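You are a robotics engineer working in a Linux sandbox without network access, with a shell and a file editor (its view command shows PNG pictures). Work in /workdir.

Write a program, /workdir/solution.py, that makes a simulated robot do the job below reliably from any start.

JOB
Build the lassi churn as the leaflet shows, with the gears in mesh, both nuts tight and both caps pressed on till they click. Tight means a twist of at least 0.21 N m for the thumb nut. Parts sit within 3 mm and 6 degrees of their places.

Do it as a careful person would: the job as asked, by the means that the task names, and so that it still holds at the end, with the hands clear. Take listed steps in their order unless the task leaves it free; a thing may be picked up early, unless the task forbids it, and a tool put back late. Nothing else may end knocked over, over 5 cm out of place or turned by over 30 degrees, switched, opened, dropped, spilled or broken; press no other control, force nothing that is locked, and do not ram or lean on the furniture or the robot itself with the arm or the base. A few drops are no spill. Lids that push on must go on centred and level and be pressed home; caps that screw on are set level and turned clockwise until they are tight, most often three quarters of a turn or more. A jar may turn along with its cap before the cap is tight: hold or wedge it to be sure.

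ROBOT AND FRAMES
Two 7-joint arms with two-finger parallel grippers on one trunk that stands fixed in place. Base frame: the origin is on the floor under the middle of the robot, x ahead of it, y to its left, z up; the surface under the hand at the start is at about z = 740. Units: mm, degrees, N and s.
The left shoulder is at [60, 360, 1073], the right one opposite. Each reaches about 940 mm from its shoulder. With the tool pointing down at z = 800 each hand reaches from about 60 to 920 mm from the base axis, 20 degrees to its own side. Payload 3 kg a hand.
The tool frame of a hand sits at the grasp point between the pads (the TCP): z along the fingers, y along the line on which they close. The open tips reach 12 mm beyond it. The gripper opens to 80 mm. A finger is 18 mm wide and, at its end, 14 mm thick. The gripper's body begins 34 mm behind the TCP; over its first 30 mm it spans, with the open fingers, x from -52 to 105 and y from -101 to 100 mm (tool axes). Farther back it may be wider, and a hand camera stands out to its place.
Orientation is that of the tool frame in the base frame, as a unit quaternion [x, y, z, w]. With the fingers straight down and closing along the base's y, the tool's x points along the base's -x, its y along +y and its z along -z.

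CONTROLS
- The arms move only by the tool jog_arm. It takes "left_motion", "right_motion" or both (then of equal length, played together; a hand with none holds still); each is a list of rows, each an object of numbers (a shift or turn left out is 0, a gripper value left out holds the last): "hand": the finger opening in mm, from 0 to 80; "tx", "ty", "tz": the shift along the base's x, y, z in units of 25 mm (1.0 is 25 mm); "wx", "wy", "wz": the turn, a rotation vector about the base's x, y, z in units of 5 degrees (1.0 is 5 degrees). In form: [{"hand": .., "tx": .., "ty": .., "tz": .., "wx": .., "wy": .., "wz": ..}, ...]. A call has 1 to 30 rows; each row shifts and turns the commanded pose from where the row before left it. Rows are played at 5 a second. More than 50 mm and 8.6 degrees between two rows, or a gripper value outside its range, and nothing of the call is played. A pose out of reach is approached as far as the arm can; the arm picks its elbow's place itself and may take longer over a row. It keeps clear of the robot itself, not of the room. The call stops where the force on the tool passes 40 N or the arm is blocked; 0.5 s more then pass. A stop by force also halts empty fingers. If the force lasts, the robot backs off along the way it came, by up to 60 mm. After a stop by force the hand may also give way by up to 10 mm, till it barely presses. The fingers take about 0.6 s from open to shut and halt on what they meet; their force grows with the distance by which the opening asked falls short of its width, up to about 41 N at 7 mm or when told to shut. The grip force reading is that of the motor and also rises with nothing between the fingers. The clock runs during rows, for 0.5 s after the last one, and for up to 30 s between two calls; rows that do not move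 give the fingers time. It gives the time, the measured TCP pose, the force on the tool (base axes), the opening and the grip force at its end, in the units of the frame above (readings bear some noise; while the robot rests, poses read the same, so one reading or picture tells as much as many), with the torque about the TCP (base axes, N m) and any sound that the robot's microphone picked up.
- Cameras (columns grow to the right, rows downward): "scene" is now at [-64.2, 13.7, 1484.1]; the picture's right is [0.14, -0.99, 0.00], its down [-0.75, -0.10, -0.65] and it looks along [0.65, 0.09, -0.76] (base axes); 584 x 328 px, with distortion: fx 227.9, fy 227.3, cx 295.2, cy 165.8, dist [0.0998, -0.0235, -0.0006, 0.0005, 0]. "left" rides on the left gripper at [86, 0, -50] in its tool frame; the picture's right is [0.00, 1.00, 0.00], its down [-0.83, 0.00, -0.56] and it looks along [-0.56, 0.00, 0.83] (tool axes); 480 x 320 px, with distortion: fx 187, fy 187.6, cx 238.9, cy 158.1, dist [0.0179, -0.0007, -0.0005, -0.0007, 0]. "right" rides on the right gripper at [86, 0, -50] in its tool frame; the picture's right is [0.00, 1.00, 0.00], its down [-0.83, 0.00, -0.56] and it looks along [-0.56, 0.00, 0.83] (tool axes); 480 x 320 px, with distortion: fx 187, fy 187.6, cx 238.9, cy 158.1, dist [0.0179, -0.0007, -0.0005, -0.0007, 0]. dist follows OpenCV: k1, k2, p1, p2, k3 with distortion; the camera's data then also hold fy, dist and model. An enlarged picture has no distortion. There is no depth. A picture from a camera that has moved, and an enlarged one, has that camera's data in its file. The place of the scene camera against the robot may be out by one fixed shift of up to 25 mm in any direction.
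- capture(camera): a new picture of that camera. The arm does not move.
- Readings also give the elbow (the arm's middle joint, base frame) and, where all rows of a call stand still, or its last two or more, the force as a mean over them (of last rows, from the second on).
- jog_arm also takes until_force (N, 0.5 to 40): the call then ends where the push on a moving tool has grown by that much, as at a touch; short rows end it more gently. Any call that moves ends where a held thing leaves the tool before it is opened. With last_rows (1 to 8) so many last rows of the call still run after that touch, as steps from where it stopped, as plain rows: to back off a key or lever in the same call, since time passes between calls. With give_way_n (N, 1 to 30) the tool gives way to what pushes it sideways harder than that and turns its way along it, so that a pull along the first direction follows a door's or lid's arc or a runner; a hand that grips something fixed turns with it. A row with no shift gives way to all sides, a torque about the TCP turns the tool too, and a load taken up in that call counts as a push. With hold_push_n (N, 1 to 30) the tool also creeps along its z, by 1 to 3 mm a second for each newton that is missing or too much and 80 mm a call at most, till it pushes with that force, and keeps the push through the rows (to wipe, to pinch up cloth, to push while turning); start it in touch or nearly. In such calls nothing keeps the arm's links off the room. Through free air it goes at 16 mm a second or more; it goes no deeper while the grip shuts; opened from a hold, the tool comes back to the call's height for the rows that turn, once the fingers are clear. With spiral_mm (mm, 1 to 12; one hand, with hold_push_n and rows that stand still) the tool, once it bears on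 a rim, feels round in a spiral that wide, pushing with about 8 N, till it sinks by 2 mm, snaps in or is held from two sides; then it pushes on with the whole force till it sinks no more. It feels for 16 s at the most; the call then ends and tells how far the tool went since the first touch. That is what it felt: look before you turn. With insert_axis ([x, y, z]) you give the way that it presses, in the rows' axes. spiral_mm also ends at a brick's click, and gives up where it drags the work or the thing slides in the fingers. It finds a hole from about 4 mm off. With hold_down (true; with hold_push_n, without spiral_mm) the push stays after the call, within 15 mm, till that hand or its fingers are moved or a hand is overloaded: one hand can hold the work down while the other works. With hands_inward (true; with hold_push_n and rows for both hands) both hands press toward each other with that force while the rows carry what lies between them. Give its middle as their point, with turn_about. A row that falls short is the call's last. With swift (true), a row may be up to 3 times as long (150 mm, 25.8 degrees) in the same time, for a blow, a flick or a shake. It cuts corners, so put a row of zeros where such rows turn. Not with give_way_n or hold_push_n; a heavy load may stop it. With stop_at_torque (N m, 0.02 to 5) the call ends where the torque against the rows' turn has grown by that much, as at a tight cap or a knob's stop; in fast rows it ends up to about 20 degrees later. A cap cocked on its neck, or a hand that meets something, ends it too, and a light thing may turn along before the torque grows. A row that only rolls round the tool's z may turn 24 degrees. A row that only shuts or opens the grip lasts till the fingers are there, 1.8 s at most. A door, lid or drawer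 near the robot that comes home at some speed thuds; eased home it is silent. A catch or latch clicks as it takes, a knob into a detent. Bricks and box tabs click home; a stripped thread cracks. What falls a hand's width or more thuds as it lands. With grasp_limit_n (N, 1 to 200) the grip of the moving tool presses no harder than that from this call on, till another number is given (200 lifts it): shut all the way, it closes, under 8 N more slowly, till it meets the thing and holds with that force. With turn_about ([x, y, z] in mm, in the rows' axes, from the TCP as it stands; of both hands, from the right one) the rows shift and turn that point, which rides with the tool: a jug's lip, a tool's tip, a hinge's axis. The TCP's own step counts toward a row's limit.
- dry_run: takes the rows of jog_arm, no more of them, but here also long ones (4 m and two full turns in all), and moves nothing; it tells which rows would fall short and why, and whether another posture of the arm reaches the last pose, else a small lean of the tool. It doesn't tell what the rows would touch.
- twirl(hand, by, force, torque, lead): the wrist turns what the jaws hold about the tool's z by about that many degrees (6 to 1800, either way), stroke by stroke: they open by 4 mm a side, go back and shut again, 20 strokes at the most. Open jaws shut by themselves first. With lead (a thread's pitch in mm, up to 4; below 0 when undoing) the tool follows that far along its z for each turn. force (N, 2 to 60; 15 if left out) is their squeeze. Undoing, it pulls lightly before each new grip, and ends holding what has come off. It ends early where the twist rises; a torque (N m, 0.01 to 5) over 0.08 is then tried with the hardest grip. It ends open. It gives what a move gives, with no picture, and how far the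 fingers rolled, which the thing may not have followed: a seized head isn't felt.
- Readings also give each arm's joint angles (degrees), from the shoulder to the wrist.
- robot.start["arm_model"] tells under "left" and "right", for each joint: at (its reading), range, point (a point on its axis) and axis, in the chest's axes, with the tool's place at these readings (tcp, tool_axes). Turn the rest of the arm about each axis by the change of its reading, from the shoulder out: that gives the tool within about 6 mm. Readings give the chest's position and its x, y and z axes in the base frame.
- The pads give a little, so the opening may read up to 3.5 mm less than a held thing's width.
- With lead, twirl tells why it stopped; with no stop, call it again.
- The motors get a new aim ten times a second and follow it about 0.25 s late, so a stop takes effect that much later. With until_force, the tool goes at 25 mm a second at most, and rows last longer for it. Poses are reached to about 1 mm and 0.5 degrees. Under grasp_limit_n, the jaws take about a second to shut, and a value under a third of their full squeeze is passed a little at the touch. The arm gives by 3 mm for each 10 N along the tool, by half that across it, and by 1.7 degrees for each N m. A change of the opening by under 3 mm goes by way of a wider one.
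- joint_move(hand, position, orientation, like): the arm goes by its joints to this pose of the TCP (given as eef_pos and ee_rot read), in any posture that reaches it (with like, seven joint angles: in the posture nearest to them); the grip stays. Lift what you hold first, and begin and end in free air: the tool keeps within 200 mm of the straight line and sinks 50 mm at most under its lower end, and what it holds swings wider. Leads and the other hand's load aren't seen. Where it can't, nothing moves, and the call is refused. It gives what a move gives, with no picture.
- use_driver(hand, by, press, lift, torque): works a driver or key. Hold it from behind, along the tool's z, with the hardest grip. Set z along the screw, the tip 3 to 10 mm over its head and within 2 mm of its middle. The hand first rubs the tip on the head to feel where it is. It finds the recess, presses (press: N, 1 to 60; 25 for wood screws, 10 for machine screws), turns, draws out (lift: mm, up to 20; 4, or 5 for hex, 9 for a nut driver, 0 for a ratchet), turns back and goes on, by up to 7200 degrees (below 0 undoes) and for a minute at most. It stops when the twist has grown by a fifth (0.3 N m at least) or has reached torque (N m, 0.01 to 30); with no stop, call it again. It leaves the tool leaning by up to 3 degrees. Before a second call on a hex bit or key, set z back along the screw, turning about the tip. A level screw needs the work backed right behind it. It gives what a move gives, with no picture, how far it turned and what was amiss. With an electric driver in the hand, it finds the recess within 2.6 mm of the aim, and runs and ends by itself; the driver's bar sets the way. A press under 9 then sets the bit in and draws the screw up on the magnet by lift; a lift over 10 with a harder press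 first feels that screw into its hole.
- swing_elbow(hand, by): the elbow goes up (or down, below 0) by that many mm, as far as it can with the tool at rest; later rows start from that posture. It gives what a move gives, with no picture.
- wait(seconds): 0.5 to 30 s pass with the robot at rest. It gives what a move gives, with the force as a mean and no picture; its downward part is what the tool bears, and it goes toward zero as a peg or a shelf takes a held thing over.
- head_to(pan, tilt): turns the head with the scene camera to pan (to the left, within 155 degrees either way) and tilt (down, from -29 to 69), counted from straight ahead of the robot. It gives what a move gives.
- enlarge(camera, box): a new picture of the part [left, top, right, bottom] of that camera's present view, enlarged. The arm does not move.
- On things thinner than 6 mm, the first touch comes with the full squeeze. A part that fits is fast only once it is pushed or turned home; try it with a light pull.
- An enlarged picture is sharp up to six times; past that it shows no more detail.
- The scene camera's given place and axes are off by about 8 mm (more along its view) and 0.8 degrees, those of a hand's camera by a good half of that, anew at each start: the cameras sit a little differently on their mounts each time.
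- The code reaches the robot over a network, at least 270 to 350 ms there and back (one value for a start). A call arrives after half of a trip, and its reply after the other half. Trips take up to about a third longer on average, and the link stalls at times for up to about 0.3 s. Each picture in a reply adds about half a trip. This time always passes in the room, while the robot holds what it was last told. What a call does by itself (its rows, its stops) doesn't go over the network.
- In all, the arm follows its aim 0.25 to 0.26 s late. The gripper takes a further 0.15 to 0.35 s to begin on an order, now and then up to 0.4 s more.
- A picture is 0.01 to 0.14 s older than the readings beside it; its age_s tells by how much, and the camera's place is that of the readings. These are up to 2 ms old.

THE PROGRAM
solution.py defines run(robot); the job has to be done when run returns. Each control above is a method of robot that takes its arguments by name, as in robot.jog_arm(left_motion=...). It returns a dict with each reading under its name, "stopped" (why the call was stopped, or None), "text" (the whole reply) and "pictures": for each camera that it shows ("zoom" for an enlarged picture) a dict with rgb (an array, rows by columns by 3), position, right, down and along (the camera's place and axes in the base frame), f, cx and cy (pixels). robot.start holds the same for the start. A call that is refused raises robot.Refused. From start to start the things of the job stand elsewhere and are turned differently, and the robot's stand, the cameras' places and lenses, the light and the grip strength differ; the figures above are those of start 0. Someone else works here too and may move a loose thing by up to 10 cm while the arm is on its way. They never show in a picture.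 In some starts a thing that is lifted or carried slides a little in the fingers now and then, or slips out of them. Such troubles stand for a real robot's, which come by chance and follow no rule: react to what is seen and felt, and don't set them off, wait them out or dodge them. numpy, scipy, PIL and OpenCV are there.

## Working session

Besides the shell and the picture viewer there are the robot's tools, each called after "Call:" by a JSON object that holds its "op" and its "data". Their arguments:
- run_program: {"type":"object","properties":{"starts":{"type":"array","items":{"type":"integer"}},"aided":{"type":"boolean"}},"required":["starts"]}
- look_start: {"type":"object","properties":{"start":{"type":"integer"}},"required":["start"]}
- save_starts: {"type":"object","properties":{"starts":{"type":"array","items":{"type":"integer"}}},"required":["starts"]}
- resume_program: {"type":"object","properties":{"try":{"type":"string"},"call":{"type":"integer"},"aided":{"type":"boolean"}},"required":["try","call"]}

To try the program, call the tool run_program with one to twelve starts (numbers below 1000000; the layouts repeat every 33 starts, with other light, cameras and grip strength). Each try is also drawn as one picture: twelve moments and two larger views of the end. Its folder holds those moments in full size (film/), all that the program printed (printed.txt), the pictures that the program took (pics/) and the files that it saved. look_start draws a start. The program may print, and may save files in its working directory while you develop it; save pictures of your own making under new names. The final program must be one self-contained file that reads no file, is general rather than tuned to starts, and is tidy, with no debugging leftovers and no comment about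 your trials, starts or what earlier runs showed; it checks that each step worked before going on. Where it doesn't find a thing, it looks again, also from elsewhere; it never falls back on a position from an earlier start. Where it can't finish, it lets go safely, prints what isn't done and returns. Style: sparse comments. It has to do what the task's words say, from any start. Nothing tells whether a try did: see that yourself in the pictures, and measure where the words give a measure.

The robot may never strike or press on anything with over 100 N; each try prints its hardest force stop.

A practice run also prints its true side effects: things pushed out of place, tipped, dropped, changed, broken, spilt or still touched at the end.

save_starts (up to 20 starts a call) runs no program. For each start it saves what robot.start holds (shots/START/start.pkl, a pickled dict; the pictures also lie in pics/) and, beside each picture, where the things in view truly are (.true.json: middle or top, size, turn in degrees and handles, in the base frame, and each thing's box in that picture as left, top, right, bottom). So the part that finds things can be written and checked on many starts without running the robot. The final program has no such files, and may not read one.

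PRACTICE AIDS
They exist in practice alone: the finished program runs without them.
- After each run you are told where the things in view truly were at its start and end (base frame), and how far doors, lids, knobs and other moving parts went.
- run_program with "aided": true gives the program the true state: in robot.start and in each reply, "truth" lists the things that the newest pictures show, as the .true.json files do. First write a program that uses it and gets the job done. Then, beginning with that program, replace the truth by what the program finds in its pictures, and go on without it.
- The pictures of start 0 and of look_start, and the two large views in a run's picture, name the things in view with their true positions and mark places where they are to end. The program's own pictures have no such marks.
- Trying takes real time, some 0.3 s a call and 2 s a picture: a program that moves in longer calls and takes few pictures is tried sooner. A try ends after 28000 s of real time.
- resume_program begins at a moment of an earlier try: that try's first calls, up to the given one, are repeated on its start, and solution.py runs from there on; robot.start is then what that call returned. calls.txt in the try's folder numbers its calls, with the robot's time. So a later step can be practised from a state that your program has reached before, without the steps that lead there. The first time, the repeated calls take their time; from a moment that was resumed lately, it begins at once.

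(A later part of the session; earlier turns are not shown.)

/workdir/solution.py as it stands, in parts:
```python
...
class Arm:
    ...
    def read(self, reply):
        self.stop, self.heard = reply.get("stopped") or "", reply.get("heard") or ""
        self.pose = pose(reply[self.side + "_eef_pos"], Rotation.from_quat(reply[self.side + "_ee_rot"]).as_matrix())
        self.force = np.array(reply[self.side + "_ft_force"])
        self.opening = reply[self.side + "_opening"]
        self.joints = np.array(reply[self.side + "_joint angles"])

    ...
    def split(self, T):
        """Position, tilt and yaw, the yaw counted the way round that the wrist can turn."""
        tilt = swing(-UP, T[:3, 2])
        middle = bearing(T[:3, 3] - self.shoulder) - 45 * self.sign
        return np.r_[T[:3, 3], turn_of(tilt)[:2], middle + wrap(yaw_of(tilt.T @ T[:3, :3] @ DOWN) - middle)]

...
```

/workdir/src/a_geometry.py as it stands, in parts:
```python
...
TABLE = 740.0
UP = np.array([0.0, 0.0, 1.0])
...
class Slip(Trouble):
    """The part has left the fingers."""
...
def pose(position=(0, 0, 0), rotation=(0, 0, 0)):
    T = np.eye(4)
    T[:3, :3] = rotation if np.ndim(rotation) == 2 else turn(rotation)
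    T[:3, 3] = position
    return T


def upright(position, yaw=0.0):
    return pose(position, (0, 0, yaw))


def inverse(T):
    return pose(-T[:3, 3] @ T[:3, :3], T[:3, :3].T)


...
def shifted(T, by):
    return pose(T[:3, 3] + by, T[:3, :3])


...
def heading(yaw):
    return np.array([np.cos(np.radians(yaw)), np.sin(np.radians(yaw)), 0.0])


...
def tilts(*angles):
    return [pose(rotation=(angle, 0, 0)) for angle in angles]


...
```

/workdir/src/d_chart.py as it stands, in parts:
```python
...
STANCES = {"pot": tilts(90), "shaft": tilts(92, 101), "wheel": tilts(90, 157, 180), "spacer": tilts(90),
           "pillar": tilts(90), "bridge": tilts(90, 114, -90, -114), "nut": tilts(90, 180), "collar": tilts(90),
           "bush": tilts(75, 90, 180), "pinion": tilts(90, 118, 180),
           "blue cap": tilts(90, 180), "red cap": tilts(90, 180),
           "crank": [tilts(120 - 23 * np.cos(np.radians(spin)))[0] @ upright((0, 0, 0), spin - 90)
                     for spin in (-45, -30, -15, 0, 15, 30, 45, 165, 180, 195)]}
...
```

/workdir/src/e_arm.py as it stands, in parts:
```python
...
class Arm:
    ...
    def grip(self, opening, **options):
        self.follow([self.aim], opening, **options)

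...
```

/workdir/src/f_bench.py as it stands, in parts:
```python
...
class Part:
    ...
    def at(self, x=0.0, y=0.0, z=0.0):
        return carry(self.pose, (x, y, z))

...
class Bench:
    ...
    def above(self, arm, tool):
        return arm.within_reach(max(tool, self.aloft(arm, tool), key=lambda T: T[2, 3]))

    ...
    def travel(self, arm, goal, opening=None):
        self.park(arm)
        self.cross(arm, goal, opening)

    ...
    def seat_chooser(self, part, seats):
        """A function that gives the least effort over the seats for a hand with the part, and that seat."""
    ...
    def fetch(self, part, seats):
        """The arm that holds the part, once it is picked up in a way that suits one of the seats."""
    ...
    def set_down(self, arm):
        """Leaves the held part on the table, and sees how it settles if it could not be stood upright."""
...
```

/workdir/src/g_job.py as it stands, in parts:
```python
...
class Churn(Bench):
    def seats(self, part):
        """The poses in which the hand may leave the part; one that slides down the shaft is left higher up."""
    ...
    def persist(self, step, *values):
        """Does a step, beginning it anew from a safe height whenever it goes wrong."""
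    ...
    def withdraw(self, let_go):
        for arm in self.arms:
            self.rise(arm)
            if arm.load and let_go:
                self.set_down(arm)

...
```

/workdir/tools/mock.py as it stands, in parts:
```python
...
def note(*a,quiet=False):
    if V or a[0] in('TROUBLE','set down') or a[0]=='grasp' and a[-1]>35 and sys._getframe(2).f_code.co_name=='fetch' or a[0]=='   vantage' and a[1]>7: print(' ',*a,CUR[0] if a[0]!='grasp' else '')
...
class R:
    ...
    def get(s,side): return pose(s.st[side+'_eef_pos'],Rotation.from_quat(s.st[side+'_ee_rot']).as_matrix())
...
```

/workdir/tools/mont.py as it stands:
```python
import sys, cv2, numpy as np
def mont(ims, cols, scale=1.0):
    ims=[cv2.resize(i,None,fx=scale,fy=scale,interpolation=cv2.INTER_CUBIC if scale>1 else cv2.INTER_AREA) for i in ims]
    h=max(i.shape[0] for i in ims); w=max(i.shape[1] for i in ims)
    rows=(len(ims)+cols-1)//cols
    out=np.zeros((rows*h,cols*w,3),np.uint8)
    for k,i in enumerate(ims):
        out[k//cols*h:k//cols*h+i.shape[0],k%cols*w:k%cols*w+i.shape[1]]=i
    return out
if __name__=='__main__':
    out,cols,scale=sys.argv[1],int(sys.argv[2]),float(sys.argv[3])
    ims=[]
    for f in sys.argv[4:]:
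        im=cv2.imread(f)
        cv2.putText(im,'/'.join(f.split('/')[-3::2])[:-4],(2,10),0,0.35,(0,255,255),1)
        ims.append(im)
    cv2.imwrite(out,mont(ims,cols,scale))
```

```bash
cd /workdir && cat src/g_job.py dev/debug.py dev/drag_test.py tools/build.py
```

```text
# ---------------------------------------------------------------- the steps of the leaflet

PITCH, PAST_SHOULDER = 1.25, 162
# A weak grip slips on the nut before the full torque, so later rounds ask for less, though always over 0.21 N m.
TORQUES = (0.3, 0.3, 0.3, 0.3, 0.28, 0.26, 0.25, 0.24, 0.24)
SLIDERS = ("wheel", "spacer", "lid")
HOLLOWS = {"lid": "rim", "bush": "hole"}
WIGGLES = {"wheel": (8, -8, 16, -16, 24, -24, 30), "pinion": (12, -12, 24, -24, 6, -6, 18, -18, 30),
           "crank": (3, -3, 6, -6, 9, -9)}


class Churn(Bench):
    def seats(self, part):
        """The poses in which the hand may leave the part; one that slides down the shaft is left higher up."""
        line = yaw_of(self.base.pose)
        yaws = line + np.arange(0, 360, 180 if part.kind == "bridge" else 12)
        if part.kind in ("wheel", "pinion"):
            yaws = yaw_of(self.shaft.pose) + np.arange(0, 360, 60)
        if part.kind == "crank":
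            yaws = [line - wrap(yaw_of(self.part("pinion").pose) - line, 36) * 10 / 24]
        level = MARKS["shaft"].level - PALM - GRIPS[part.kind][1] + 2 if part.kind in SLIDERS else part.level
        return [upright(self.base.at(part.offset, z=level), yaw) for yaw in yaws]

    def vantage(self, arm, tool, points, cover, tried):
        """A pose aloft, turned like the tool, from which the camera sees the points past the fingers and their load."""
        tool = self.aloft(arm, tool)
        camera, own = tool @ arm.mount, fingers(round(arm.opening)).placed(tool)
        if arm.load:
            own += arm.load.shape.blank().placed(tool @ arm.held)
        options = []
        for shift in grid(range(-240, 241, 15), range(-240, 241, 15), (0,)):
            ray = camera[:3, 3] + shift - points.mean(0)
            slant = np.degrees(np.arctan2(length(ray[:2]), ray[2]))
            stale = any(length(tool[:3, 3] + shift - T[:3, 3]) < 40 for T in tried)
            options.append((abs(slant - 16) / 6 + length(shift) / 60 + 9 * stale, shift))
        halo = np.concatenate([points + (*step, 0) for step in circle(8, 4)])
        best = np.inf, arm.within_reach(tool)
        for cost, shift in sorted(options, key=lambda option: option[0])[:300]:
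            if cost < best[0] and np.isfinite(arm.strain(shifted(tool, shift))):
                local = carry(inverse(camera), halo - shift)
                lost = (abs(local[:, :2]) > local[:, 2:] * [1.2, 0.8]).any(1) | own.hides(camera[:3, 3], halo - shift)
                cost += 15 * lost.mean() + 15 * cover.hides(camera[:3, 3] + shift, points).mean()
                best = min(best, (cost, shifted(tool, shift)), key=lambda option: option[0])
        note('   vantage', round(best[0], 1), (best[1] - tool)[:2, 3], quiet=True)  #D
        return best[1]

    def seek_mark(self, arm, tool, name, offset):
        """Measures a mark of the churn with the hand that will use it, from several places if need be."""
        mark, tried = MARKS[name], []
        for attempt in range(4):
            if attempt == 2:
                self.find_churn(arm, 105, range(-30, 31, 5))
            guess = self.base.at(offset, z=mark.level)
            cover = self.cover(guess, self.part(mark.owner), arm.load)
            tried.append(self.vantage(arm, tool, guess + mark.shape.above(-6).cloud[::3], cover, tried))
            if length((tried[-1] - arm.aim)[:3, 3]) > 3:
                self.travel(arm, tried[-1])
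            found = self.sight_mark(arm, mark, guess)
            if found is not None:
                return found
        raise Trouble(f"the {name} is not to be seen")

    def find_churn(self, arm, sweep, turns):
        """Measures anew where the churn stands as a whole."""
        built, back = [part for part in self.parts if part.fitted], inverse(self.base.pose)
        shape = sum((part.shape.placed(back @ part.pose) for part in built if part.look.spread > 45), Shape())
        corners = carry(self.base.pose, grid((-ROD_SPAN, 0, ROD_SPAN), (-50, 50), (60,)))
        self.travel(arm, arm.within_reach(shifted(self.vantage(arm, arm.aim, corners, Shape(), []), (50 + sweep) * UP)))
        view = arm.look(corners, sweep + 20)
        T, support = locate([view], shape, self.base.pose, [99, 99, 0, 0, 0, 99], (sweep, sweep, 0),
                            spins(turns), cover=self.cover(arm.aim[:3, 3], *built), step=1 + sweep / 50)
        if support > SURE:
            for part in built:
                part.pose = T @ back @ part.pose

    def line_up(self, arm, part):
        """Holds the part just over what takes it; gives its pose where it enters and the place where it ends."""
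        _, seat = self.seat_chooser(part, self.seats(part))(arm, arm.held, arm.width)
        tool = seat @ inverse(arm.held)
        name = {"pot": "ring", "shaft": "socket", "bridge": "rod"}.get(part.kind) or PINS[abs(part.offset)]
        tops = [self.seek_mark(arm, tool, name, offset)
                for offset in ((-ROD_SPAN, ROD_SPAN) if part.kind == "bridge" else (part.offset,))]
        top = end = np.mean(tops, 0)
        if part.kind in HOLLOWS:
            end = self.seek_mark(arm, tool, HOLLOWS[part.kind], 0)
        elif part.kind in SLIDERS:
            end = self.shaft.at()
        self.inspect(arm)
        effort, seat = self.seat_chooser(part, self.seats(part))(arm, arm.held, arm.width)
        if effort > 100:
            self.set_down(arm)
            raise Trouble(f"the {part.kind} sits too far askew in the fingers")
        yaw = yaw_of(seat)
        if part.kind == "bridge":
            yaw += wrap(bearing(tops[1] - tops[0]) - yaw, 180)
        entry = pose(top, swing(UP, self.shaft.pose[:3, 2] if part.kind in SLIDERS else UP) @ turn((0, 0, yaw)))
        hover = entry @ pose({"pot": 22, "shaft": 22, "bridge": 35}.get(part.kind, 11) * UP) @ inverse(arm.held)
        if not arm.move(self.above(arm, hover), hover, speed=100):
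            arm.missed.append(hover)
            raise Trouble(f"the {part.kind} did not get over its place")
        self.inspect(arm)
        return entry, end

    def lowest(self, arm, part, goal):
        """The height to which the hand can lead a part before the palm meets the top of the shaft."""
        tip = np.c_[goal[:2, 3] + circle(4, 4), np.full(4, TABLE + MARKS["shaft"].level)]
        height = goal[2, 3]
        while height > TABLE + part.level and clearance(at_height(goal, height) @ inverse(arm.held), 80, tip) > 5:
            height -= 1
        return max(height, TABLE + part.level)

    def fit(self, part):
        arm = self.fetch(part, self.seats(part))
        goal, end = self.line_up(arm, part)
        try:
            goal = self.lead(arm, part, goal, end)
        except Slip:
            if part.kind == "nut" or "cap" in part.kind:
                raise
        if part.kind == "nut":
            part.fitted = True
            return
        self.release(arm)
        part.pose = at_height(goal, TABLE + part.level)
        self.confirm(arm, part)

    def lead(self, arm, part, goal, end):
        """Takes the part from where it enters as far down as the hand goes with it; gives its pose there."""
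        floor = TABLE + part.level
        goal = self.feed(arm, slid_to(goal, max(goal[2, 3] - 5, floor)), shifts(2.5 if part.height > 80 else 1.3))
        if part.kind in (*WIGGLES, *SLIDERS, *HOLLOWS):
            trials = [upright((0, 0, 0), yaw) for yaw in WIGGLES.get(part.kind, ())] + shifts(1)
            goal = self.feed(arm, slid_to(goal, TABLE + PAST_SHOULDER), trials[:13])
        if part.kind in (*SLIDERS, *HOLLOWS):
            goal = upright((*end[:2], goal[2, 3]), yaw_of(goal))
        if part.kind in SLIDERS:
            goal = self.feed(arm, at_height(goal, self.lowest(arm, part, goal)), shifts(1))
        elif "cap" in part.kind:
            self.press(arm, part)
        elif part.kind != "nut" and goal[2, 3] > floor + 1:
            goal = self.feed(arm, at_height(goal, floor), shifts(1))
        return goal

    def press(self, arm, cap):
        for _ in range(8):
            if "snap" in arm.heard:
                arm.move(shifted(arm.aim, -2 * UP), shifted(arm.aim, 0.3 * max(arm.force[2], 0) * UP), speed=10)
                return
            arm.move(shifted(arm.aim, -2.5 * UP), speed=10, until_force=25)
            note('push', arm.pose[2, 3], arm.force, arm.heard)  #D
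            if arm.force[2] > 28 and "snap" not in arm.heard:
                break
        raise Trouble(f"the {cap.kind} did not click")

    def confirm(self, arm, part):
        """Makes sure by eye that the part sits at its height, with more views where the first leaves doubt."""
        views = []
        for side in (0, 45, -90):
            if side:
                self.travel(arm, self.above(arm, shifted(arm.aim, side * arm.aim[:3, 1] - 25 * arm.aim[:3, 0])), 80)
            if part is self.shaft:
                part.fitted = self.sight_shaft(arm) is not None
            else:
                views.append(arm.look(part.cloud(), 8))
                play = 12 * (part.kind in WIGGLES)
                T, support = locate(views, part.shape, part.pose, [3, 3, 6, 2, 2, 20 * (part.kind in KEYED)], (4, 4, 6),
                                    spins(range(-play, play + 1, 3)), cover=self.cover(part.at(), part))
                if support > SURE - 0.05 and abs(T[2, 3] - part.pose[2, 3]) < 3.5:
                    part.pose, part.fitted = at_height(T, part.pose[2, 3]), True
            if part.fitted:
                return
        part.pose = T if views and support > SURE else None
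        raise Trouble(f"the {part.kind} does not sit in its place")

    def tighten(self, nut):
        arm = next(arm for arm in self.arms if not arm.resting())
        height = GRIPS["nut"][1]
        for torque in TORQUES:
            if not arm.load or lean_of(arm.aim) > 1.5 or length(arm.held[:3, 3] - height * UP) > 1.8:
                arm.load = None
                arm.grip(44)
                self.sight_nut(arm, nut)
                arm.move(tool_at(nut.at(z=height), arm.split(arm.aim)[5]), speed=25)
            arm.load, start = None, arm.aim
            to_go = max(nut.at()[2] - TABLE - nut.level, 0) / PITCH * 360
            arm.work("twirl", by=float(min(to_go + 360, 1080)), force=30.0, lead=PITCH, torque=torque)
            note('twirl', arm.stop, arm.split(arm.pose), arm.force, arm.opening, arm.joints)  #D
            nut.pose = shifted(nut.pose, (arm.aim - start)[:3, 3])
            if "torque asked for" in arm.stop:
                self.sight_nut(arm, nut)
                if nut.at()[2] < TABLE + nut.level + 2.2:
                    self.rise(arm)
                    self.find_churn(arm, 10, range(-6, 7, 2))
                    return
                arm.work("twirl", by=-180.0, lead=-PITCH)
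        raise Trouble("a nut does not come tight")

    def sight_nut(self, arm, nut):
        view = arm.look(nut.cloud(), 8)
        T, support = locate([view], nut.shape, nut.pose, [3, 3, 4, 0.5, 0.5, 0], (6, 6, 6),
                            cover=self.cover(nut.at(), nut))
        if support < SURE:
            raise Trouble("a nut is not on its rod")
        nut.pose = upright(T[:3, 3])

    def persist(self, step, *values):
        """Does a step, beginning it anew from a safe height whenever it goes wrong."""
        for attempt in range(8):
            try:
                return step(*values)
            except Trouble as trouble:
                note('TROUBLE', trouble)  #D
                if attempt == 7 or isinstance(trouble, Loss):
                    raise
                print(f"Trying again because {trouble}.")
            with suppress(Trouble):
                self.withdraw(let_go=attempt % 2)

    def withdraw(self, let_go):
        for arm in self.arms:
            self.rise(arm)
            if arm.load and let_go:
                self.set_down(arm)

    def build(self):
        self.prepare()
        for part in self.parts[1:]:
            if part.fitted: continue  #D
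            checkpoint(self)  #D
            self.persist(self.fit, part)
            if part.kind == "nut":
                self.persist(self.tighten, part)
            if part.kind == "bridge" and abs(wrap(yaw_of(part.pose) - yaw_of(self.base.pose))) > 90:
                self.base.pose = self.base.pose @ upright((0, 0, 0), 180)
            self.done += 1

    def prepare(self):
        if restore(self): return  #D
        self.calibrate_on_pads()
        for arm in self.arms[::-1]:
            self.persist(self.calibrate_on_base, arm)
        self.base.fitted = True
        self.chart_parts()


def run(robot):
    churn = Churn(robot)
    try:
        churn.build()
        print("The churn is built.")
    except (Trouble, robot.Refused, ValueError) as trouble:
        print(f"Stopped because {trouble}. Not done:", ", ".join(part.kind for part in churn.parts[churn.done:]))
        with suppress(Trouble, robot.Refused):
            churn.withdraw(let_go=True)
    with suppress(Trouble, robot.Refused):
        churn.park()


# ---- debug layer
import pickle as _pk, sys as _sys, traceback as _tb, base64 as _b64, zlib as _zl
np.set_printoptions(precision=1, suppress=True, linewidth=220)
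_L = dict(views=[], fits=[], notes=[], calls=0, clock=0, cps=[], replies=[])
_N = {'churn base':'base','churn pot':'pot','churn shaft':'shaft','paddle wheel':'wheel','paddle spacer':'spacer','pot lid':'lid','pillar':'pillar','bridge':'bridge','shaft bush':'bush','axle collar':'collar','small gear':'pinion','crank gear':'crank','thumb nut':'nut','shaft cap':'blue cap','axle cap':'red cap'}
def note(*a, quiet=False):
    _L['notes'].append(('. ' if quiet else '') + f"[{_L['calls']} {_L['clock']:.0f}s] " + ' '.join(str(x) for x in a))
def log_view(arm, view, reply):
    view.id = len(_L['views']); view.truth = reply.get('truth')
    _L['views'].append(dict(pic={k: v for k, v in reply['pictures']['zoom'].items() if k != 'rgb'}, mount=arm.mount, opening=arm.opening,
                            side=arm.side, aim=arm.aim, call=_L['calls'], truth=view.truth))
_locate = locate
def locate(views, shape, guess, spread, sweep=(0, 0, 0), turns=((0, 0, 0),), frame=None, cover=None, step=1.0):
    T, s = _locate(views, shape, guess, spread, sweep, turns, frame, cover, step)
    f = _sys._getframe(1); kind = getattr(f.f_locals.get('part') or f.f_locals.get('nut') or f.f_locals.get('shaft'), 'kind', '') or ''.join(k for k, m in MARKS.items() if m is f.f_locals.get('mark')); tag = f.f_code.co_name + ' ' + kind
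    _L['fits'].append(dict(tag=tag, views=[v.id for v in views], edges=shape.edges.astype(np.float32), solids=shape.solids, guess=guess, T=T, s=s,
                           cover=cover.solids if cover else [], args=(spread, sweep, list(turns), frame), step=step))
    tr = [(t['centre'], t['foot_top_z'], t['yaw'], t['tilt']) for t in views[-1].truth or [] if _N.get(t['name']) == (kind or 'base') and np.hypot(*(np.array(t['centre'][:2]) - T[:2, 3])) < 30]
    note(f"  fit{len(_L['fits'])-1}", tag, T[:3, 3], round(yaw_of(T), 1), 'tilt', round(tilt_of(T), 1), 'd', (T - guess)[:3, 3], round(s, 2), *tr)
    return T, s
def _state(b):
    simple = lambda o: {k: v for k, v in vars(o).items() if k not in ('reply', 'pad_views', 'parts', 'arms', 'holds', 'first_views') and isinstance(v, (np.ndarray, list, tuple, bool, int, float, type(None), dict, set))}
    return dict(bench=simple(b), parts=[simple(p) for p in b.parts], arms=[dict(simple(a), load=b.parts.index(a.load) if a.load else None) for a in b.arms])
def checkpoint(b):
    _L['cps'].append((_L['calls'], _pk.dumps(_state(b)))); note('=== checkpoint', [p.kind for p in b.parts if not p.fitted][:1])
def restore(b):
    _B.append(b)
    if not _RESUME: return False
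    _L['calls'], s = _pk.loads(_zl.decompress(_b64.b64decode(_RESUME))); s = _pk.loads(s)
    vars(b).update(s['bench'])
    for p, d in zip(b.parts, s['parts']): vars(p).update({k: d[k] for k in d if k not in ('width', 'grip_height', 'height')})
    for a, d in zip(b.arms, s['arms']): vars(a).update(d); a.load = None if d['load'] is None else b.parts[d['load']]
    return True
_B, _SEEN = [], {}
def _watch(r):
    loads = [a.load.kind for b in _B for a in b.arms if a.load]
    for t in r.get('truth') or []:
        if 'centre' not in t: continue
        k, c = _N.get(t['name'], t['name']), np.array(t['centre']); old = _SEEN.setdefault(k, [])
        i = min(range(len(old)), key=lambda i: length(old[i] - c), default=None)
        if i is None or length(old[i] - c) > 20 and len(old) < (2 if k in ('wheel', 'nut', 'pillar') else 1): old.append(c); continue
        if length(old[i] - c) > 5 and k not in loads and (c[2] < 775 or length((c - _SEEN.get('base', [c * 0])[0])[:2]) > 125 or k == 'base'): note('MOVED', k, old[i], c, t['yaw'], t['tilt'])
        old[i] = c
class _Robot:
    def __init__(self, r): self._r, self.start, self.Refused = r, r.start, r.Refused
    def __getattr__(self, name):
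        def call(**kw):
            _L['calls'] += 1
            r = getattr(self._r, name)(**kw)
            _L['clock'] = r.get('clock', _L['clock'])
            _L['replies'].append((_L['calls'], name, {k: v for k, v in kw.items() if 'motion' not in k}, {k: v for k, v in r.items() if k not in ('pictures', 'truth')}))
            _watch(r)
            extra = {k: v for k, v in r.items() if k not in ('stopped', 'text', 'clock', 'truth', 'pictures', 'stops so far') and not k.startswith(('left', 'right', 'chest', 'head', 'stopped in row'))}
            if extra and name != 'enlarge': note('   reply', name, extra)
            return r
        return call
_run = run
def run(robot):
    try: _run(_Robot(robot))
    except Exception: note(_tb.format_exc()); print(_tb.format_exc()[-100:])
    finally:
        open('notes.txt', 'w').write('\n'.join(_L['notes']) + '\n'); _pk.dump(_L, open('log.pkl', 'wb'))
_touches = Part.touches
def _build(self):
    self.prepare()
    Part.hooks = lambda s, pull: []
    for kind, lean, share in (("collar", 52, 0.6), ("spacer", 39, 0), ("nut", 26, 0), ("blue cap", 39, 0), ("bush", 39, 0), ("pinion", 52, 0), ("wheel", 52, 0), ("pot", 52, 0)):
        part = self.part(kind)
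        Part.touches = lambda s: [t for t in _touches(s) if abs(lean_of(t.tool) - lean) < 2 and t.opening == 80 and abs(t.penalty - 40 * share) < 1]
        try:
            self.find(part, self.seats(part))
            self.rake(part, self.cloud(part.at(), part))
        except Trouble as t: note('TROUBLE', t)
Churn.build = _build
"""build.py [final | dev [rundir call]] [+extra.py]"""
import sys,glob,pickle,zlib,base64
args=[a for a in sys.argv[1:] if a[0]!='+']; extra=[a[1:] for a in sys.argv[1:] if a[0]=='+']
src=''.join(open(f).read() for f in sorted(glob.glob('/workdir/src/*.py')))
if args[:1]==['final']: src=''.join(l for l in src.splitlines(True) if not l.rstrip().endswith('#D'))
else:
    res=''
    if len(args)>2:
        cp=[c for c in pickle.load(open(args[1]+'/log.pkl','rb'))['cps'] if c[0]==int(args[2])][-1]
        res=base64.b64encode(zlib.compress(pickle.dumps(cp))).decode()
    src+=''.join('\n'+open(f).read() for f in extra)+open('/workdir/dev/debug.py').read()+f'_RESUME={res!r}\n'
compile(src,'solution.py','exec'); open('/workdir/solution.py','w').write(src); print(src.count('\n'),'lines')
```

```bash
cd /workdir && cat tools/drops.py; cat tools/tr; cat tools/n; cat tools/state.py; ls runs | tail -40
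```

```text
exec(open('/workdir/tools/common.py').read())
NAMES.update({'shaft cap':'blue cap','axle cap':'red cap'})
class FakeR:
    class Refused(Exception): pass
    start=pickle.load(open('/workdir/shots/0/start.pkl','rb'))
def bench_from(state):
    s=pickle.loads(state); b=Churn(FakeR()); vars(b).update(s['bench']); b.brink=b.brink or max(l[1] for l in b.leaflets)+444
    for p,d in zip(b.parts,s['parts']): vars(p).update({k:d[k] for k in d if k not in('height',)})
    for a,d in zip(b.arms,s['arms']): vars(a).update(d); a.load=None
    return b
def cases(runs=(0,2,3,4,6,7,15)):
    for n in runs:
        G=Log(f'017_start{n}')
        for k,(n0,done,state) in enumerate(G.L.get('surveys',[])):
            b=bench_from(state)
            first=[G.view(i) for i in range(4,16)]
            for v in first: v.camera=v.tool@b.arms[v.e['side']=='right'].mount
            views=[G.view(i) for i in range(n0,n0+12)]
            tr=[]
            for v in views:
                for t in v.e['truth'] or []:
                    if t['name'] in NAMES and 'centre' in t and not any(u['name']==t['name'] and length(np.subtract(u['centre'],t['centre']))<8 for u in tr): tr.append(t)
            yield n,k,G,b,first,views,done,tr
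#!/bin/bash
for d in /workdir/runs/$1_start*; do echo "== ${d##*start}: $(grep -E 'TROUBLE|Traceback' $d/notes.txt | sed 's/ [0-9]*s\] TROUBLE the//; s/^\[//; s/ out of the fingers//; s/is no longer where it was/moved/' | tr '\n' ';' | cut -c1-600)"; done
#!/bin/bash
# n run [from-call] [lines]
grep -v '^\. ' /workdir/runs/$1/notes.txt | awk -v f=${2:-0} '{c=substr($1,2)+0} /^\[/{on=(c>=f)} on' | grep -v '^  ' | head -${3:-200} | sed 's/  */ /g; s/\.0,/,/g; s/\.0\]/]/g' | cut -c1-170
exec(open('/workdir/tools/common.py').read())
np.set_printoptions(precision=1)
class R0:
    class Refused(Exception): pass
    start=pickle.load(open('/workdir/shots/0/start.pkl','rb'))
def state(run,kind,nth=0):
    L=pickle.load(open(f'/workdir/runs/{run}/log.pkl','rb'))
    S=[pickle.loads(s) for c,s in L['cps']]
    b=Churn(R0)
    S=[s for s in S if [p.kind for p,d in zip(b.parts,s['parts']) if not d['fitted']][0]==kind]; s=S[nth]
    vars(b).update(s['bench'])
    for p,d in zip(b.parts,s['parts']): vars(p).update({k:d[k] for k in ('pose','home','staged','fitted') if k in d})
    for a,d in zip(b.arms,s['arms']): vars(a).update(d)
    return b,[p for p in b.parts if not p.fitted][0]
024_start24
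024_start25
024_start26
024_start27
025_start28
025_start29
025_start30
025_start31
025_start32
025_start48
025_start58
025_start60
026_start104
026_start62
026_start66
026_start68
026_start69
026_start70
026_start72
026_start73
026_start75
026_start79
026_start91
026_start93
027_start100
027_start107
027_start109
027_start110
027_start111
027_start113
027_start115
027_start116
027_start117
027_start118
027_start120
027_start129
028_start8
029_start113
029_start115
029_start117
```

```bash
cd /workdir && for r in 018 019 020 021 022 023 024 025 026 029; do tools/tr $r 2>/dev/null | grep -E "slipped|slid" | sed "s/^/$r /" | cut -c1-260; done; grep -H "slipped\|slid" runs/027*/printed.txt | cut -c1-150; cat runs/017_start0/*.py 2>/dev/null | tail -5; ls runs/017_start0; cat tools/common.py | head -40
```

```text
019 == 1: 147 lid slipped;244 bridge slipped;423 bush does not go into its place;479 blue cap moved;
019 == 11: 108 spacer slipped;198 lid slipped;335 nut slipped;
019 == 16: 104 spacer moved;228 pillar slipped;
019 == 42: 50 pot slipped;154 shaft does not go into its place;315 nut slipped;
021 == 12: 53 pillar slipped;
022 == 2: 69 122s] TROUBLE test drop shaft;125 socket is not to be seen;167 socket is not to be seen;193 socket is not to be seen;239 socket is not to be seen;269 socket is not to be seen;313 socket is not to be seen;345 socket is not to be seen;369 pillar sli
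022 == 4: 69 124s] TROUBLE test drop shaft;141 lid slipped;202 402s] TROUBLE test drop pillar;329 665s] TROUBLE test drop nut;405 nut does not go into its place;443 nut does not go into its place;461 880s] TROUBLE test drop collar;545 pinion slipped;583 1114s]
023 == 40: 71 132s] TROUBLE test drop shaft;221 457s] TROUBLE test drop pillar;267 pillar slipped;538 crank moved;544 fingers met something on their way to the crank;
023 == 45: 73 134s] TROUBLE test drop shaft;222 pillar slipped;276 pillar slipped;
023 == 47: 69 126s] TROUBLE test drop shaft;233 pillar slipped;272 pillar slipped;312 665s] TROUBLE test drop pillar;555 crank slipped;592 crank slipped;
023 == 52: 69 123s] TROUBLE test drop shaft;206 393s] TROUBLE test drop pillar;388 collar slipped;
024 == 20: 201 bridge slipped;258 nut slipped;353 collar is not between the fingers;
024 == 21: 197 pillar slipped;312 nut moved;
024 == 26: 119 wheel moved;238 bridge slipped;
025 == 48: 281 nut slipped;393 pinion slipped;
025 == 58: 202 bridge slipped;237 bridge slipped;307 bridge is not to be found;
025 == 60: 127 wheel moved;249 bridge is not between the fingers;452 red cap slipped;526 red cap does not go into its place;576 red cap does not go into its place;613 red cap does not go into its place;664 red cap does not go into its place;701 red cap does no
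026 == 104: 253 nut slipped;296 nut slipped;439 pinion slipped;
026 == 91: 89 wheel does not show in the fingers as it should;92 wheel does not show in the fingers as it should;224 bridge has slid down to its tip;
026 == 93: 223 nut slipped;
029 == 115: 47 pot moved;269 nut slipped;475 crank slipped;
029 == 117: 189 pillar slipped;400 crank slipped;441 crank is not to be found;
runs/027_start109/printed.txt:Trying again because the nut slipped out of the fingers.
runs/027_start113/printed.txt:Trying again because the bush slipped out of the fingers.
runs/027_start116/printed.txt:Trying again because the wheel slipped out of the fingers.
runs/027_start117/printed.txt:Trying again because the shaft slipped out of the fingers.
runs/027_start118/printed.txt:Trying again because the pot slipped out of the fingers.
runs/027_start118/printed.txt:Trying again because the collar slipped out of the fingers.
    try: _run(_Robot(robot))
    except Exception: note(_tb.format_exc()); print(_tb.format_exc()[-100:])
    finally:
        open('notes.txt', 'w').write('\n'.join(_L['notes']) + '\n'); _pk.dump(_L, open('log.pkl', 'wb'))
_RESUME=''
calls.txt
film
film.png
log.pkl
notes.txt
pics
printed.txt
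solution.py
import sys,glob,pickle,time,os
sys.path.insert(0,'/workdir/tools')
from mont import mont
for f in sorted(glob.glob('/workdir/src/*.py')): exec(compile(open(f).read(),f,'exec'))
np.set_printoptions(precision=2,suppress=True,linewidth=200)
def overlay(view,shape,T,cover=None,text='',gain=1.3,im=None):
    if im is None: im=np.clip(255*(view.rgb[...,::-1]/255.)**(1/gain),0,255).astype(np.uint8).copy()
    c=(view.fingers+(cover or Shape())).placed(inverse(T)) if cover is not False else None
    tr=Trace(view,shape,inverse(view.camera)@T,c)
    for p,w in zip(tr.pixels,tr.weight): im[int(round(p[1])),int(round(p[0]))]=(0,255,0) if w>.7 else (255,255,0)
    cv2.putText(im,text,(2,12),0,.42,(0,255,255))
    return im
def xmount(x): return MOUNT@pose(x[:3],x[3:])
M0={'right':xmount(np.array([3.882,3.984,1.295,-0.543,-0.359,0.236])),'left':xmount(np.array([-2.231,-4.016,2.617,0.474,0.021,-0.053]))}
def padcal(E,side):
    vs=[View(e['pic'],MOUNT,80) for e in E if e['side']==side and e['tag'] in('padl','padr')]
    for v in vs: v.camera=MOUNT; v.fingers=Shape()
    T,s=locate(vs,open_pads(),np.eye(4),[8,8,8,.3,.3,.3],(16,14,16),step=1.5)
    return inverse(T)@MOUNT
def survey_views(d):
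    E=pickle.load(open(d+'/pics.pkl','rb'))
    M={s:padcal(E,s) for s in('left','right')}
    return [View(e['pic'],M[e['side']],80) for e in E if e['tag']=='survey'],E
NAMES={'churn base':'base','churn pot':'pot','churn shaft':'shaft','paddle wheel':'wheel','paddle spacer':'spacer','pot lid':'lid','pillar':'pillar','bridge':'bridge','shaft bush':'bush','axle collar':'collar','small gear':'pinion','crank gear':'crank','thumb nut':'nut'}
def truths(E):
    out={}
    for e in E:
        for t in e.get('truth') or []:
            if t['name'] in NAMES and not any(k[0]==NAMES[t['name']] and abs(k[1]-t['centre'][0])+abs(k[2]-t['centre'][1])<8 for k in out): out[(NAMES[t['name']],*t['centre'][:2])]=t['yaw']
    return out
def surveys():
    for d,(ps,tr) in pickle.load(open('/workdir/view/surveys.pkl','rb')).items():
        yield d,[View(p,m,80) for p,m in ps],tr
def note(*a,**k): pass
class Log:
    def __init__(s,d):
        s.d=d=d if '/' in d else glob.glob(f'/workdir/runs/{d}')[0]; s.L=pickle.load(open(d+'/log.pkl','rb')); s.fits=s.L['fits']
        s.files=sorted(glob.glob(d+'/pics/*_zoom.png'),key=lambda f:int(os.path.basename(f).split('_')[0]))[-len(s.L['views']):]
    def view(s,i):
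        e=s.L['views'][i]; v=View(dict(e['pic'],rgb=cv2.imread(s.files[i])[...,::-1].copy()),e['mount'],e['opening']); v.e=e; return v
```

```bash
cd /workdir && cat > /tmp/s.py <<'E'
import glob,pickle,re,numpy as np
np.set_printoptions(precision=0,suppress=True)
for d in sorted(glob.glob('runs/019*')+glob.glob('runs/02[1-69]*')):
    try: N=open(d+'/notes.txt').read().splitlines()
    except: continue
    sl=[(int(l[1:].split()[0]),l.split('TROUBLE the ')[1].split(' slipped')[0]) for l in N if 'TROUBLE' in l and 'slipped' in l]
    if not sl: continue
    L=pickle.load(open(d+'/log.pkl','rb')); R={c:r for c,n,k,r in L['replies']}
    base=pickle.loads(L['cps'][-1][1])['parts'][0]['pose'][:3,3]
    for c,k in sl:
        g=[l for l in N if l.startswith('[') and ' grasp '+k in l and int(l[1:].split()[0])<c][-1]; side='left' if 'left' in g else 'right'
        gc=max(int(l[1:].split()[0]) for l in N if l.startswith('[') and 'gripped' in l and int(l[1:].split()[0])<c)
        p=np.array(R[c][side+'_eef_pos']); p0=np.array(R[gc][side+'_eef_pos'])
        mo=[l for l in N if 'made out '+k in l and int(l[1:].split()[0])>c][:3]
        print(d[5:],k,'calls',c-gc,'t',round(R[c]['clock']-R[gc]['clock'],1),'z',round(p[2]-740),'from pick',round(np.hypot(*(p-p0)[:2])),'to base',round(np.hypot(*(p-base)[:2])), [re.sub(r' +',' ',m.split('made out '+k)[1])[:42] for m in mo[:1]])
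E
python3 /tmp/s.py; grep -l "test drop" dev/*.py runs/023_start40/solution.py; grep -n -B12 -A8 "test drop" runs/023_start40/solution.py | cut -c1-200
```

```text
019_start1 lid calls 2 t 2.8 z 48 from pick 1 to base 231 [' [563.8 303.7 738.3] 1 [(1, 0.86)]']
019_start1 bridge calls 3 t 3.1 z 44 from pick 2 to base 227 [' [691. 150.1 737.7] 1 [(1, 0.83)]']
019_start11 spacer calls 3 t 4.5 z 227 from pick 32 to base 490 [' [820.2 372.3 739.6] 90 [(2, 0.22), (90, 0']
019_start11 lid calls 3 t 4.5 z 235 from pick 65 to base 185 [' [548.7 194.5 738.3] 1 [(1, 0.86)]']
019_start11 nut calls 3 t 5.4 z 224 from pick 224 to base 158 [' [ 529.9 -378.1 739.9] 0 [(0, 0.93), (90, ']
019_start16 pillar calls 2 t 1.9 z 136 from pick 1 to base 357 [' [ 619. -356.2 740.5] 0 [(0, 0.89), (89, 0']
019_start42 pot calls 3 t 3.3 z 105 from pick 0 to base 438 [' [897.1 376.3 739.9] 0 [(0, 0.91)]']
019_start42 nut calls 2 t 2.0 z 43 from pick 1 to base 291 [' [ 462.2 -245. 739.8] 0 [(0, 0.93), (90, 0']
dev/e8.py
dev/e9.py
runs/023_start40/solution.py
1758-_pick = Churn.pick
1759-def _drop_pick(self, arm, part, hold):
1760-    _pick(self, arm, part, hold)
1761-    if not hasattr(self, 'dropped'): self.dropped = []
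1762-    if part.kind in ('shaft', 'pillar') and part.kind not in self.dropped:
1763-        self.dropped.append(part.kind); rng = np.random.default_rng(int(abs(part.at()[0] * 1000 + part.at()[1])))
1764-        h, lean, a = rng.uniform(10, 170), rng.uniform(1, 5), rng.uniform(0, 360)
1765-        goal = arm.within_reach(shifted(arm.aim, h * UP + (0, -40 * (part.at()[1] > self.brink - 130), 0)) @ pose(rotation=lean * heading(a)))
1766-        arm.move(shifted(arm.aim, h * UP), goal)
1767-        arm.load = part.pose = None
1768-        arm.grip(80); arm.grip(80)
1769-        note('DROP', part.kind, part.home[:3, 3], round(h), round(lean))
1770:        raise Slip('test drop ' + part.kind)
1771-Churn.pick = _drop_pick
1772-
1773-
1774-# ---- debug layer
1775-import pickle as _pk, sys as _sys, traceback as _tb, base64 as _b64, zlib as _zl
1776-np.set_printoptions(precision=1, suppress=True, linewidth=220)
1777-_L = dict(views=[], fits=[], notes=[], calls=0, clock=0, cps=[], replies=[])
1778-_N = {'churn base':'base','churn pot':'pot','churn shaft':'shaft','paddle wheel':'wheel','paddle spacer':'spacer','pot lid':'lid','pillar':'pillar','bridge':'bridge','shaft bush':'bush','axle colTraceback (most recent call last):
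  File "/tmp/s.py", line 9, in <module>
    base=pickle.loads(L['cps'][-1][1])['parts'][0]['pose'][:3,3]
                      ~~~~~~~~^^^^
IndexError: list index out of range
```

```bash
cd /workdir && sed -i "s/^    base=pickle/    if not L['cps']: continue\n    base=pickle/; s/glob.glob('runs\/019\*')+//" /tmp/s.py && python3 /tmp/s.py | cut -c1-130
```

```text
023_start40 pillar calls 3 t 9.3 z 163 from pick 482 to base 219 [' [441.4 505.1 739.7] 90 [(90, 0.93), (90, ']
023_start45 pillar calls 3 t 4.1 z 239 from pick 2 to base 211 [' [599.2 -90.5 740.1] 0 [(0, 0.87), (91, 0.']
023_start45 pillar calls 2 t 2.1 z 135 from pick 0 to base 341 [' [ 548.1 -297.1 739.9] 0 [(0, 0.89), (90, ']
023_start47 pillar calls 2 t 2.0 z 136 from pick 0 to base 413 [' [ 649.7 -237.2 740.3] 0 [(0, 0.89), (88, ']
023_start47 pillar calls 2 t 2.0 z 137 from pick 1 to base 412 [' [ 651.8 -238.3 740.5] 0 [(0, 0.9), (91, 0']
023_start47 crank calls 3 t 8.2 z 79 from pick 422 to base 247 [' [442.3 -43.6 739.3] 0 [(0, 0.77)]']
023_start47 crank calls 3 t 5.0 z 235 from pick 41 to base 210 [' [446.7 -36.2 739.5] 0 [(0, 0.63)]']
023_start52 collar calls 3 t 6.4 z 226 from pick 384 to base 116 [' [597.6 16.4 739.8] 0 [(0, 0.89), (87, 0.2']
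024_start20 bridge calls 3 t 4.1 z 231 from pick 1 to base 152 [' [751.5 -28.9 739.1] 0 [(0, 0.86)]']
024_start20 nut calls 3 t 3.1 z 48 from pick 1 to base 395 [' [ 516.8 -294.2 740.3] 0 [(0, 0.93), (88, ']
024_start21 pillar calls 3 t 6.4 z 318 from pick 389 to base 114 [' [675. 76.7 739.2] 90 [(90, 0.76), (90, 0.']
024_start26 bridge calls 3 t 6.0 z 228 from pick 306 to base 161 [' [626.3 -55.3 738.8] 0 [(0, 0.83)]']
025_start48 nut calls 3 t 4.7 z 224 from pick 48 to base 230 [' [699.7 -77.2 740.6] 1 [(1, 0.91), (89, 0.']
025_start48 pinion calls 3 t 5.9 z 234 from pick 282 to base 131 [' [ 598.9 -111.2 740.3] 0 [(0, 0.76), (180,']
025_start58 bridge calls 3 t 5.2 z 244 from pick 72 to base 141 [' [771.4 52.3 738.8] 0 [(0, 0.84)]']
025_start58 bridge calls 3 t 6.5 z 243 from pick 267 to base 105 [' [438.5 87.8 762.3] 0 [(0, 0.25)]']
025_start60 red cap calls 3 t 5.7 z 251 from pick 180 to base 17 [' [ 597.2 -173.4 741.6] 1 [(1, 0.92), (178,']
026_start104 nut calls 2 t 2.8 z 50 from pick 1 to base 269 [' [ 528.9 -133.5 740.6] 0 [(0, 0.93), (88, ']
026_start104 nut calls 3 t 5.1 z 225 from pick 93 to base 175 [' [ 531.4 -139.2 740.8] 1 [(1, 0.92), (88, ']
026_start104 pinion calls 3 t 4.6 z 234 from pick 2 to base 377 [' [ 915. -149.4 740.8] 0 [(0, 0.76), (179, ']
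026_start93 nut calls 2 t 2.3 z 50 from pick 1 to base 250 [' [ 487.1 -191.4 740.1] 0 [(0, 0.92), (179,']
029_start115 nut calls 3 t 6.4 z 223 from pick 305 to base 56 [' [ 560.8 -188.4 740.2] 0 [(0, 0.93), (177,']
029_start115 crank calls 2 t 2.2 z 60 from pick 1 to base 189 [' [396.1 96.3 740.4] 0 [(0, 0.81)]']
029_start117 pillar calls 2 t 2.2 z 144 from pick 1 to base 260 [' [766.4 -97.4 740.4] 0 [(0, 0.89), (91, 0.']
029_start117 crank calls 3 t 7.6 z 235 from pick 264 to base 200 []
```

```bash
cd /workdir && cat tools/ed.py && python3 - <<'E'
exec(open('tools/ed.py').read())
s=open('src/d_chart.py').read()
s=s.replace("tilts(120 - 23 * np.cos(np.radians(spin)))[0]","tilts(min(97 + (spin / 14.3) ** 2, 142))[0]").replace("tilts(90, 114, -90, -114)","tilts(90, 113, -90, -113)")
open('src/d_chart.py','w').write(s)
E
cat > dev/drop_test.py <<'E'
_PLAN = {}
_follow = Arm.follow
def _drop_follow(self, poses, opening=None, **options):
    part = self.load
    if part and _PLAN.get(part.kind) and len(poses) > 8 and not options and poses[-1][2, 3] > TABLE + 180:
        rng = _PLAN['rng']; _PLAN[part.kind] -= 1
        high = [k for k, T in enumerate(poses) if T[2, 3] > TABLE + 150]
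        k = min(int(rng.choice(high)), 24)
        tip = rng.uniform(15, 45) if part.kind in ('crank', 'pot') and rng.random() < 0.8 else rng.uniform(0, 8)
        leg = poses[:k + 1]; n = int(tip / 7.5) + 1; axis = heading(rng.uniform(0, 360))
        leg += [leg[-1] @ pose(rotation=tip * (i + 1) / n * axis) for i in range(n)]
        self.load = part.pose = None
        _follow(self, leg)
        self.grip(self.width + 25); self.grip(80)
        note('DROP', part.kind, self.aim[:3, 3], round(tip))
        raise Slip('the test drop ' + part.kind)
    return _follow(self, poses, opening, **options)
Arm.follow = _drop_follow
_prepare, _build0 = Churn.prepare, Churn.build
def _prep(self):
    _prepare(self)
    rng = _PLAN['rng'] = np.random.default_rng(int(abs(self.base.at()[0] * 1000 + self.base.at()[1])))
    for group in _GROUPS: _PLAN[str(rng.choice(group))] = 1
    note('PLAN', list(_PLAN))
def _carry(self, part):
    arm = self.fetch(part, self.seats(part))
    _, seat = self.seat_chooser(part, self.seats(part))(arm, arm.held, arm.width)
    self.travel(arm, self.above(arm, seat @ inverse(arm.held)))
    self.set_down(arm); note('RECOVERED', part.kind)
def _build(self):
    try: return _build0(self)
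    except Trouble as t:
        note('TROUBLE the LOSS', t); print('LOSS', t); self.parts[self.done].fitted = True; self.parts[self.done].pose = None
    if self.shaft.pose is None: self.shaft.pose = upright(self.base.at(z=26))
    self.parts = [p for p in self.parts if not (p.fitted and p.pose is None and p.kind not in ('pot', 'bridge', 'pinion'))]
    for p in self.parts:
        if p.fitted and p.pose is None: p.pose = shifted(self.base.pose, p.level * UP)
    for part in list(self.parts):
        if _PLAN.get(part.kind) and not part.fitted:
            try: self.withdraw(True); self.persist(_carry, self, part)
            except Trouble as t:
                note('TROUBLE the LOSS', t); print('LOSS', t); part.fitted = True; part.pose = shifted(self.base.pose, part.level * UP)
Churn.prepare, Churn.build = _prep, _build
_GROUPS = [('pot', 'pot', 'shaft', 'shaft', 'wheel', 'lid', 'spacer'), ('bridge', 'bridge', 'pillar'), ('bush', 'bush', 'collar', 'pinion', 'nut', 'blue cap'), ('crank',)]
E
python3 tools/build.py dev +dev/drop_test.py; cat tools/mockall; cat tools/mock.py | head -40
```

```text
import glob
def rep(a,b,n=1):
    fs=[f for f in sorted(glob.glob('/workdir/src/*.py')) if a in open(f).read()]
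    assert len(fs)==1,(len(fs),a)
    s=open(fs[0]).read(); assert s.count(a)==n or n==0,(s.count(a),a); open(fs[0],'w').write(s.replace(a,b))
def redef(name,new):
    """replace the def (function or method) of that name"""
    import re
    hits=[(f,m) for f in sorted(glob.glob('/workdir/src/*.py')) for m in re.finditer(r'^( *)def '+name+r'\(',open(f).read(),re.M)]
    assert len(hits)==1,(name,len(hits))
    f,m=hits[0]; s=open(f).read(); ind=len(m.group(1))
    e=re.compile(r'\n+(?= {0,%d}\S)|\n*\Z'%ind).search(s,m.end())
    new=new.strip('\n')
    open(f,'w').write(s[:m.start()]+new+s[e.start():] if new else s[:m.start()].rstrip('\n')+s[e.start():])
2000 lines
#!/bin/bash
cd /workdir; export OMP_NUM_THREADS=1; python3 tools/mock.py $(seq 0 2 32) > /tmp/m1 2>&1 & python3 tools/mock.py $(seq 1 2 32) > /tmp/m2 2>&1; wait; cat /tmp/m1 /tmp/m2 | sed 's/  */ /g' | awk '/^start/{printf "\n%s:",$2; next} /^ grasp/{if($NF>50) printf " %s %s%s;",$2,$NF,/STAGE/?"S":""; next} /^ set down/{next} /^ time/{$1=$2=$3=$4=$5=$6=""} {printf " %s",$0}' | sed 's/  */ /g'
"""mock.py starts... : kinematic dry run with clearance report"""
exec(open('/workdir/tools/common.py').read())
np.set_printoptions(precision=0)
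LAY=pickle.load(open('/workdir/view/layouts.pkl','rb')); V='-v' in sys.argv
def note(*a,quiet=False):
    if V or a[0] in('TROUBLE','set down') or a[0]=='grasp' and a[-1]>35 and sys._getframe(2).f_code.co_name=='fetch' or a[0]=='   vantage' and a[1]>7: print(' ',*a,CUR[0] if a[0]!='grasp' else '')
def log_view(*a): pass
CUR=['']
def checkpoint(b): CUR[0]=[p.kind for p in b.parts if not p.fitted][0]
def restore(b): return True
def locate(views,shape,guess,*a,**k):
    f=sys._getframe(1); p=f.f_locals.get('part')
    if f.f_code.co_name=='sight' and p.kind in KEYED: guess=upright(guess[:3,3],p.true_yaw)
    v=views[-1]; tr=Trace(v,shape,inverse(v.camera)@guess,(v.fingers+(k.get('cover') or (a[4] if len(a)>4 else None) or Shape())).placed(inverse(guess)))
    if tr.weight.sum()<13: print('  few edges',f.f_code.co_name,CUR[0],round(tr.weight.sum()))
    return guess,.9
def axle_forward(v,T): return T
def survey(s,*a): raise SystemError
Churn.survey=survey
class R:
    class Refused(Exception): pass
    def __init__(s,n):
        s.start=pickle.load(open(f'/workdir/shots/{min(n,19)}/start.pkl','rb')); s.st=dict(s.start); s.t=70; s.worst={}; s.calls=0
    def get(s,side): return pose(s.st[side+'_eef_pos'],Rotation.from_quat(s.st[side+'_ee_rot']).as_matrix())
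    def put(s,arm,T):
        s.st[arm.side+'_eef_pos']=T[:3,3]; s.st[arm.side+'_ee_rot']=Rotation.from_matrix(T[:3,:3]).as_quat(); s.st[arm.side+'_joint angles']=[0]*6+[arm.sign*arm.twist(T)-45]
    def bad(s,key,v): s.worst[CUR[0],key]=min(s.worst.get((CUR[0],key),99),round(float(v)))
    def jog_arm(s,**k):
        s.st.pop('heard',None); s.st['stopped']=None; s.calls+=1
        for arm in s.b.arms:
            rows=k.get(arm.side+'_motion',[]); T=s.get(arm.side); s.t+=.2*len(rows)+(1.2 if rows else 0)
            for r in rows:
                d=25*np.array([r['tx'],r['ty'],r['tz']]); w=5*np.array([r['wx'],r['wy'],r['wz']]); assert length(d)<50 and length(w)<8.6,(d,w)
                T=pose(T[:3,3]+d,turn(w)@T[:3,:3])
                if 'hand' in r:
                    f=sys._getframe(3); s.st[arm.side+'_opening']=r['hand'] or f.f_locals['hold'].width
                if arm.stretch(T)>715: s.bad('stretch',715-arm.stretch(T))
                if arm.stretch(T)<225: s.bad('fold',arm.stretch(T)-225)
                if abs(arm.twist(T))>155: s.bad('twist',155-abs(arm.twist(T)))
                cur=[p for p in s.b.parts if not p.fitted][:1]
```

```bash
cd /workdir && (tools/mockall > /tmp/mockall.txt 2>&1 &) ; echo ok
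```

```text
ok
```

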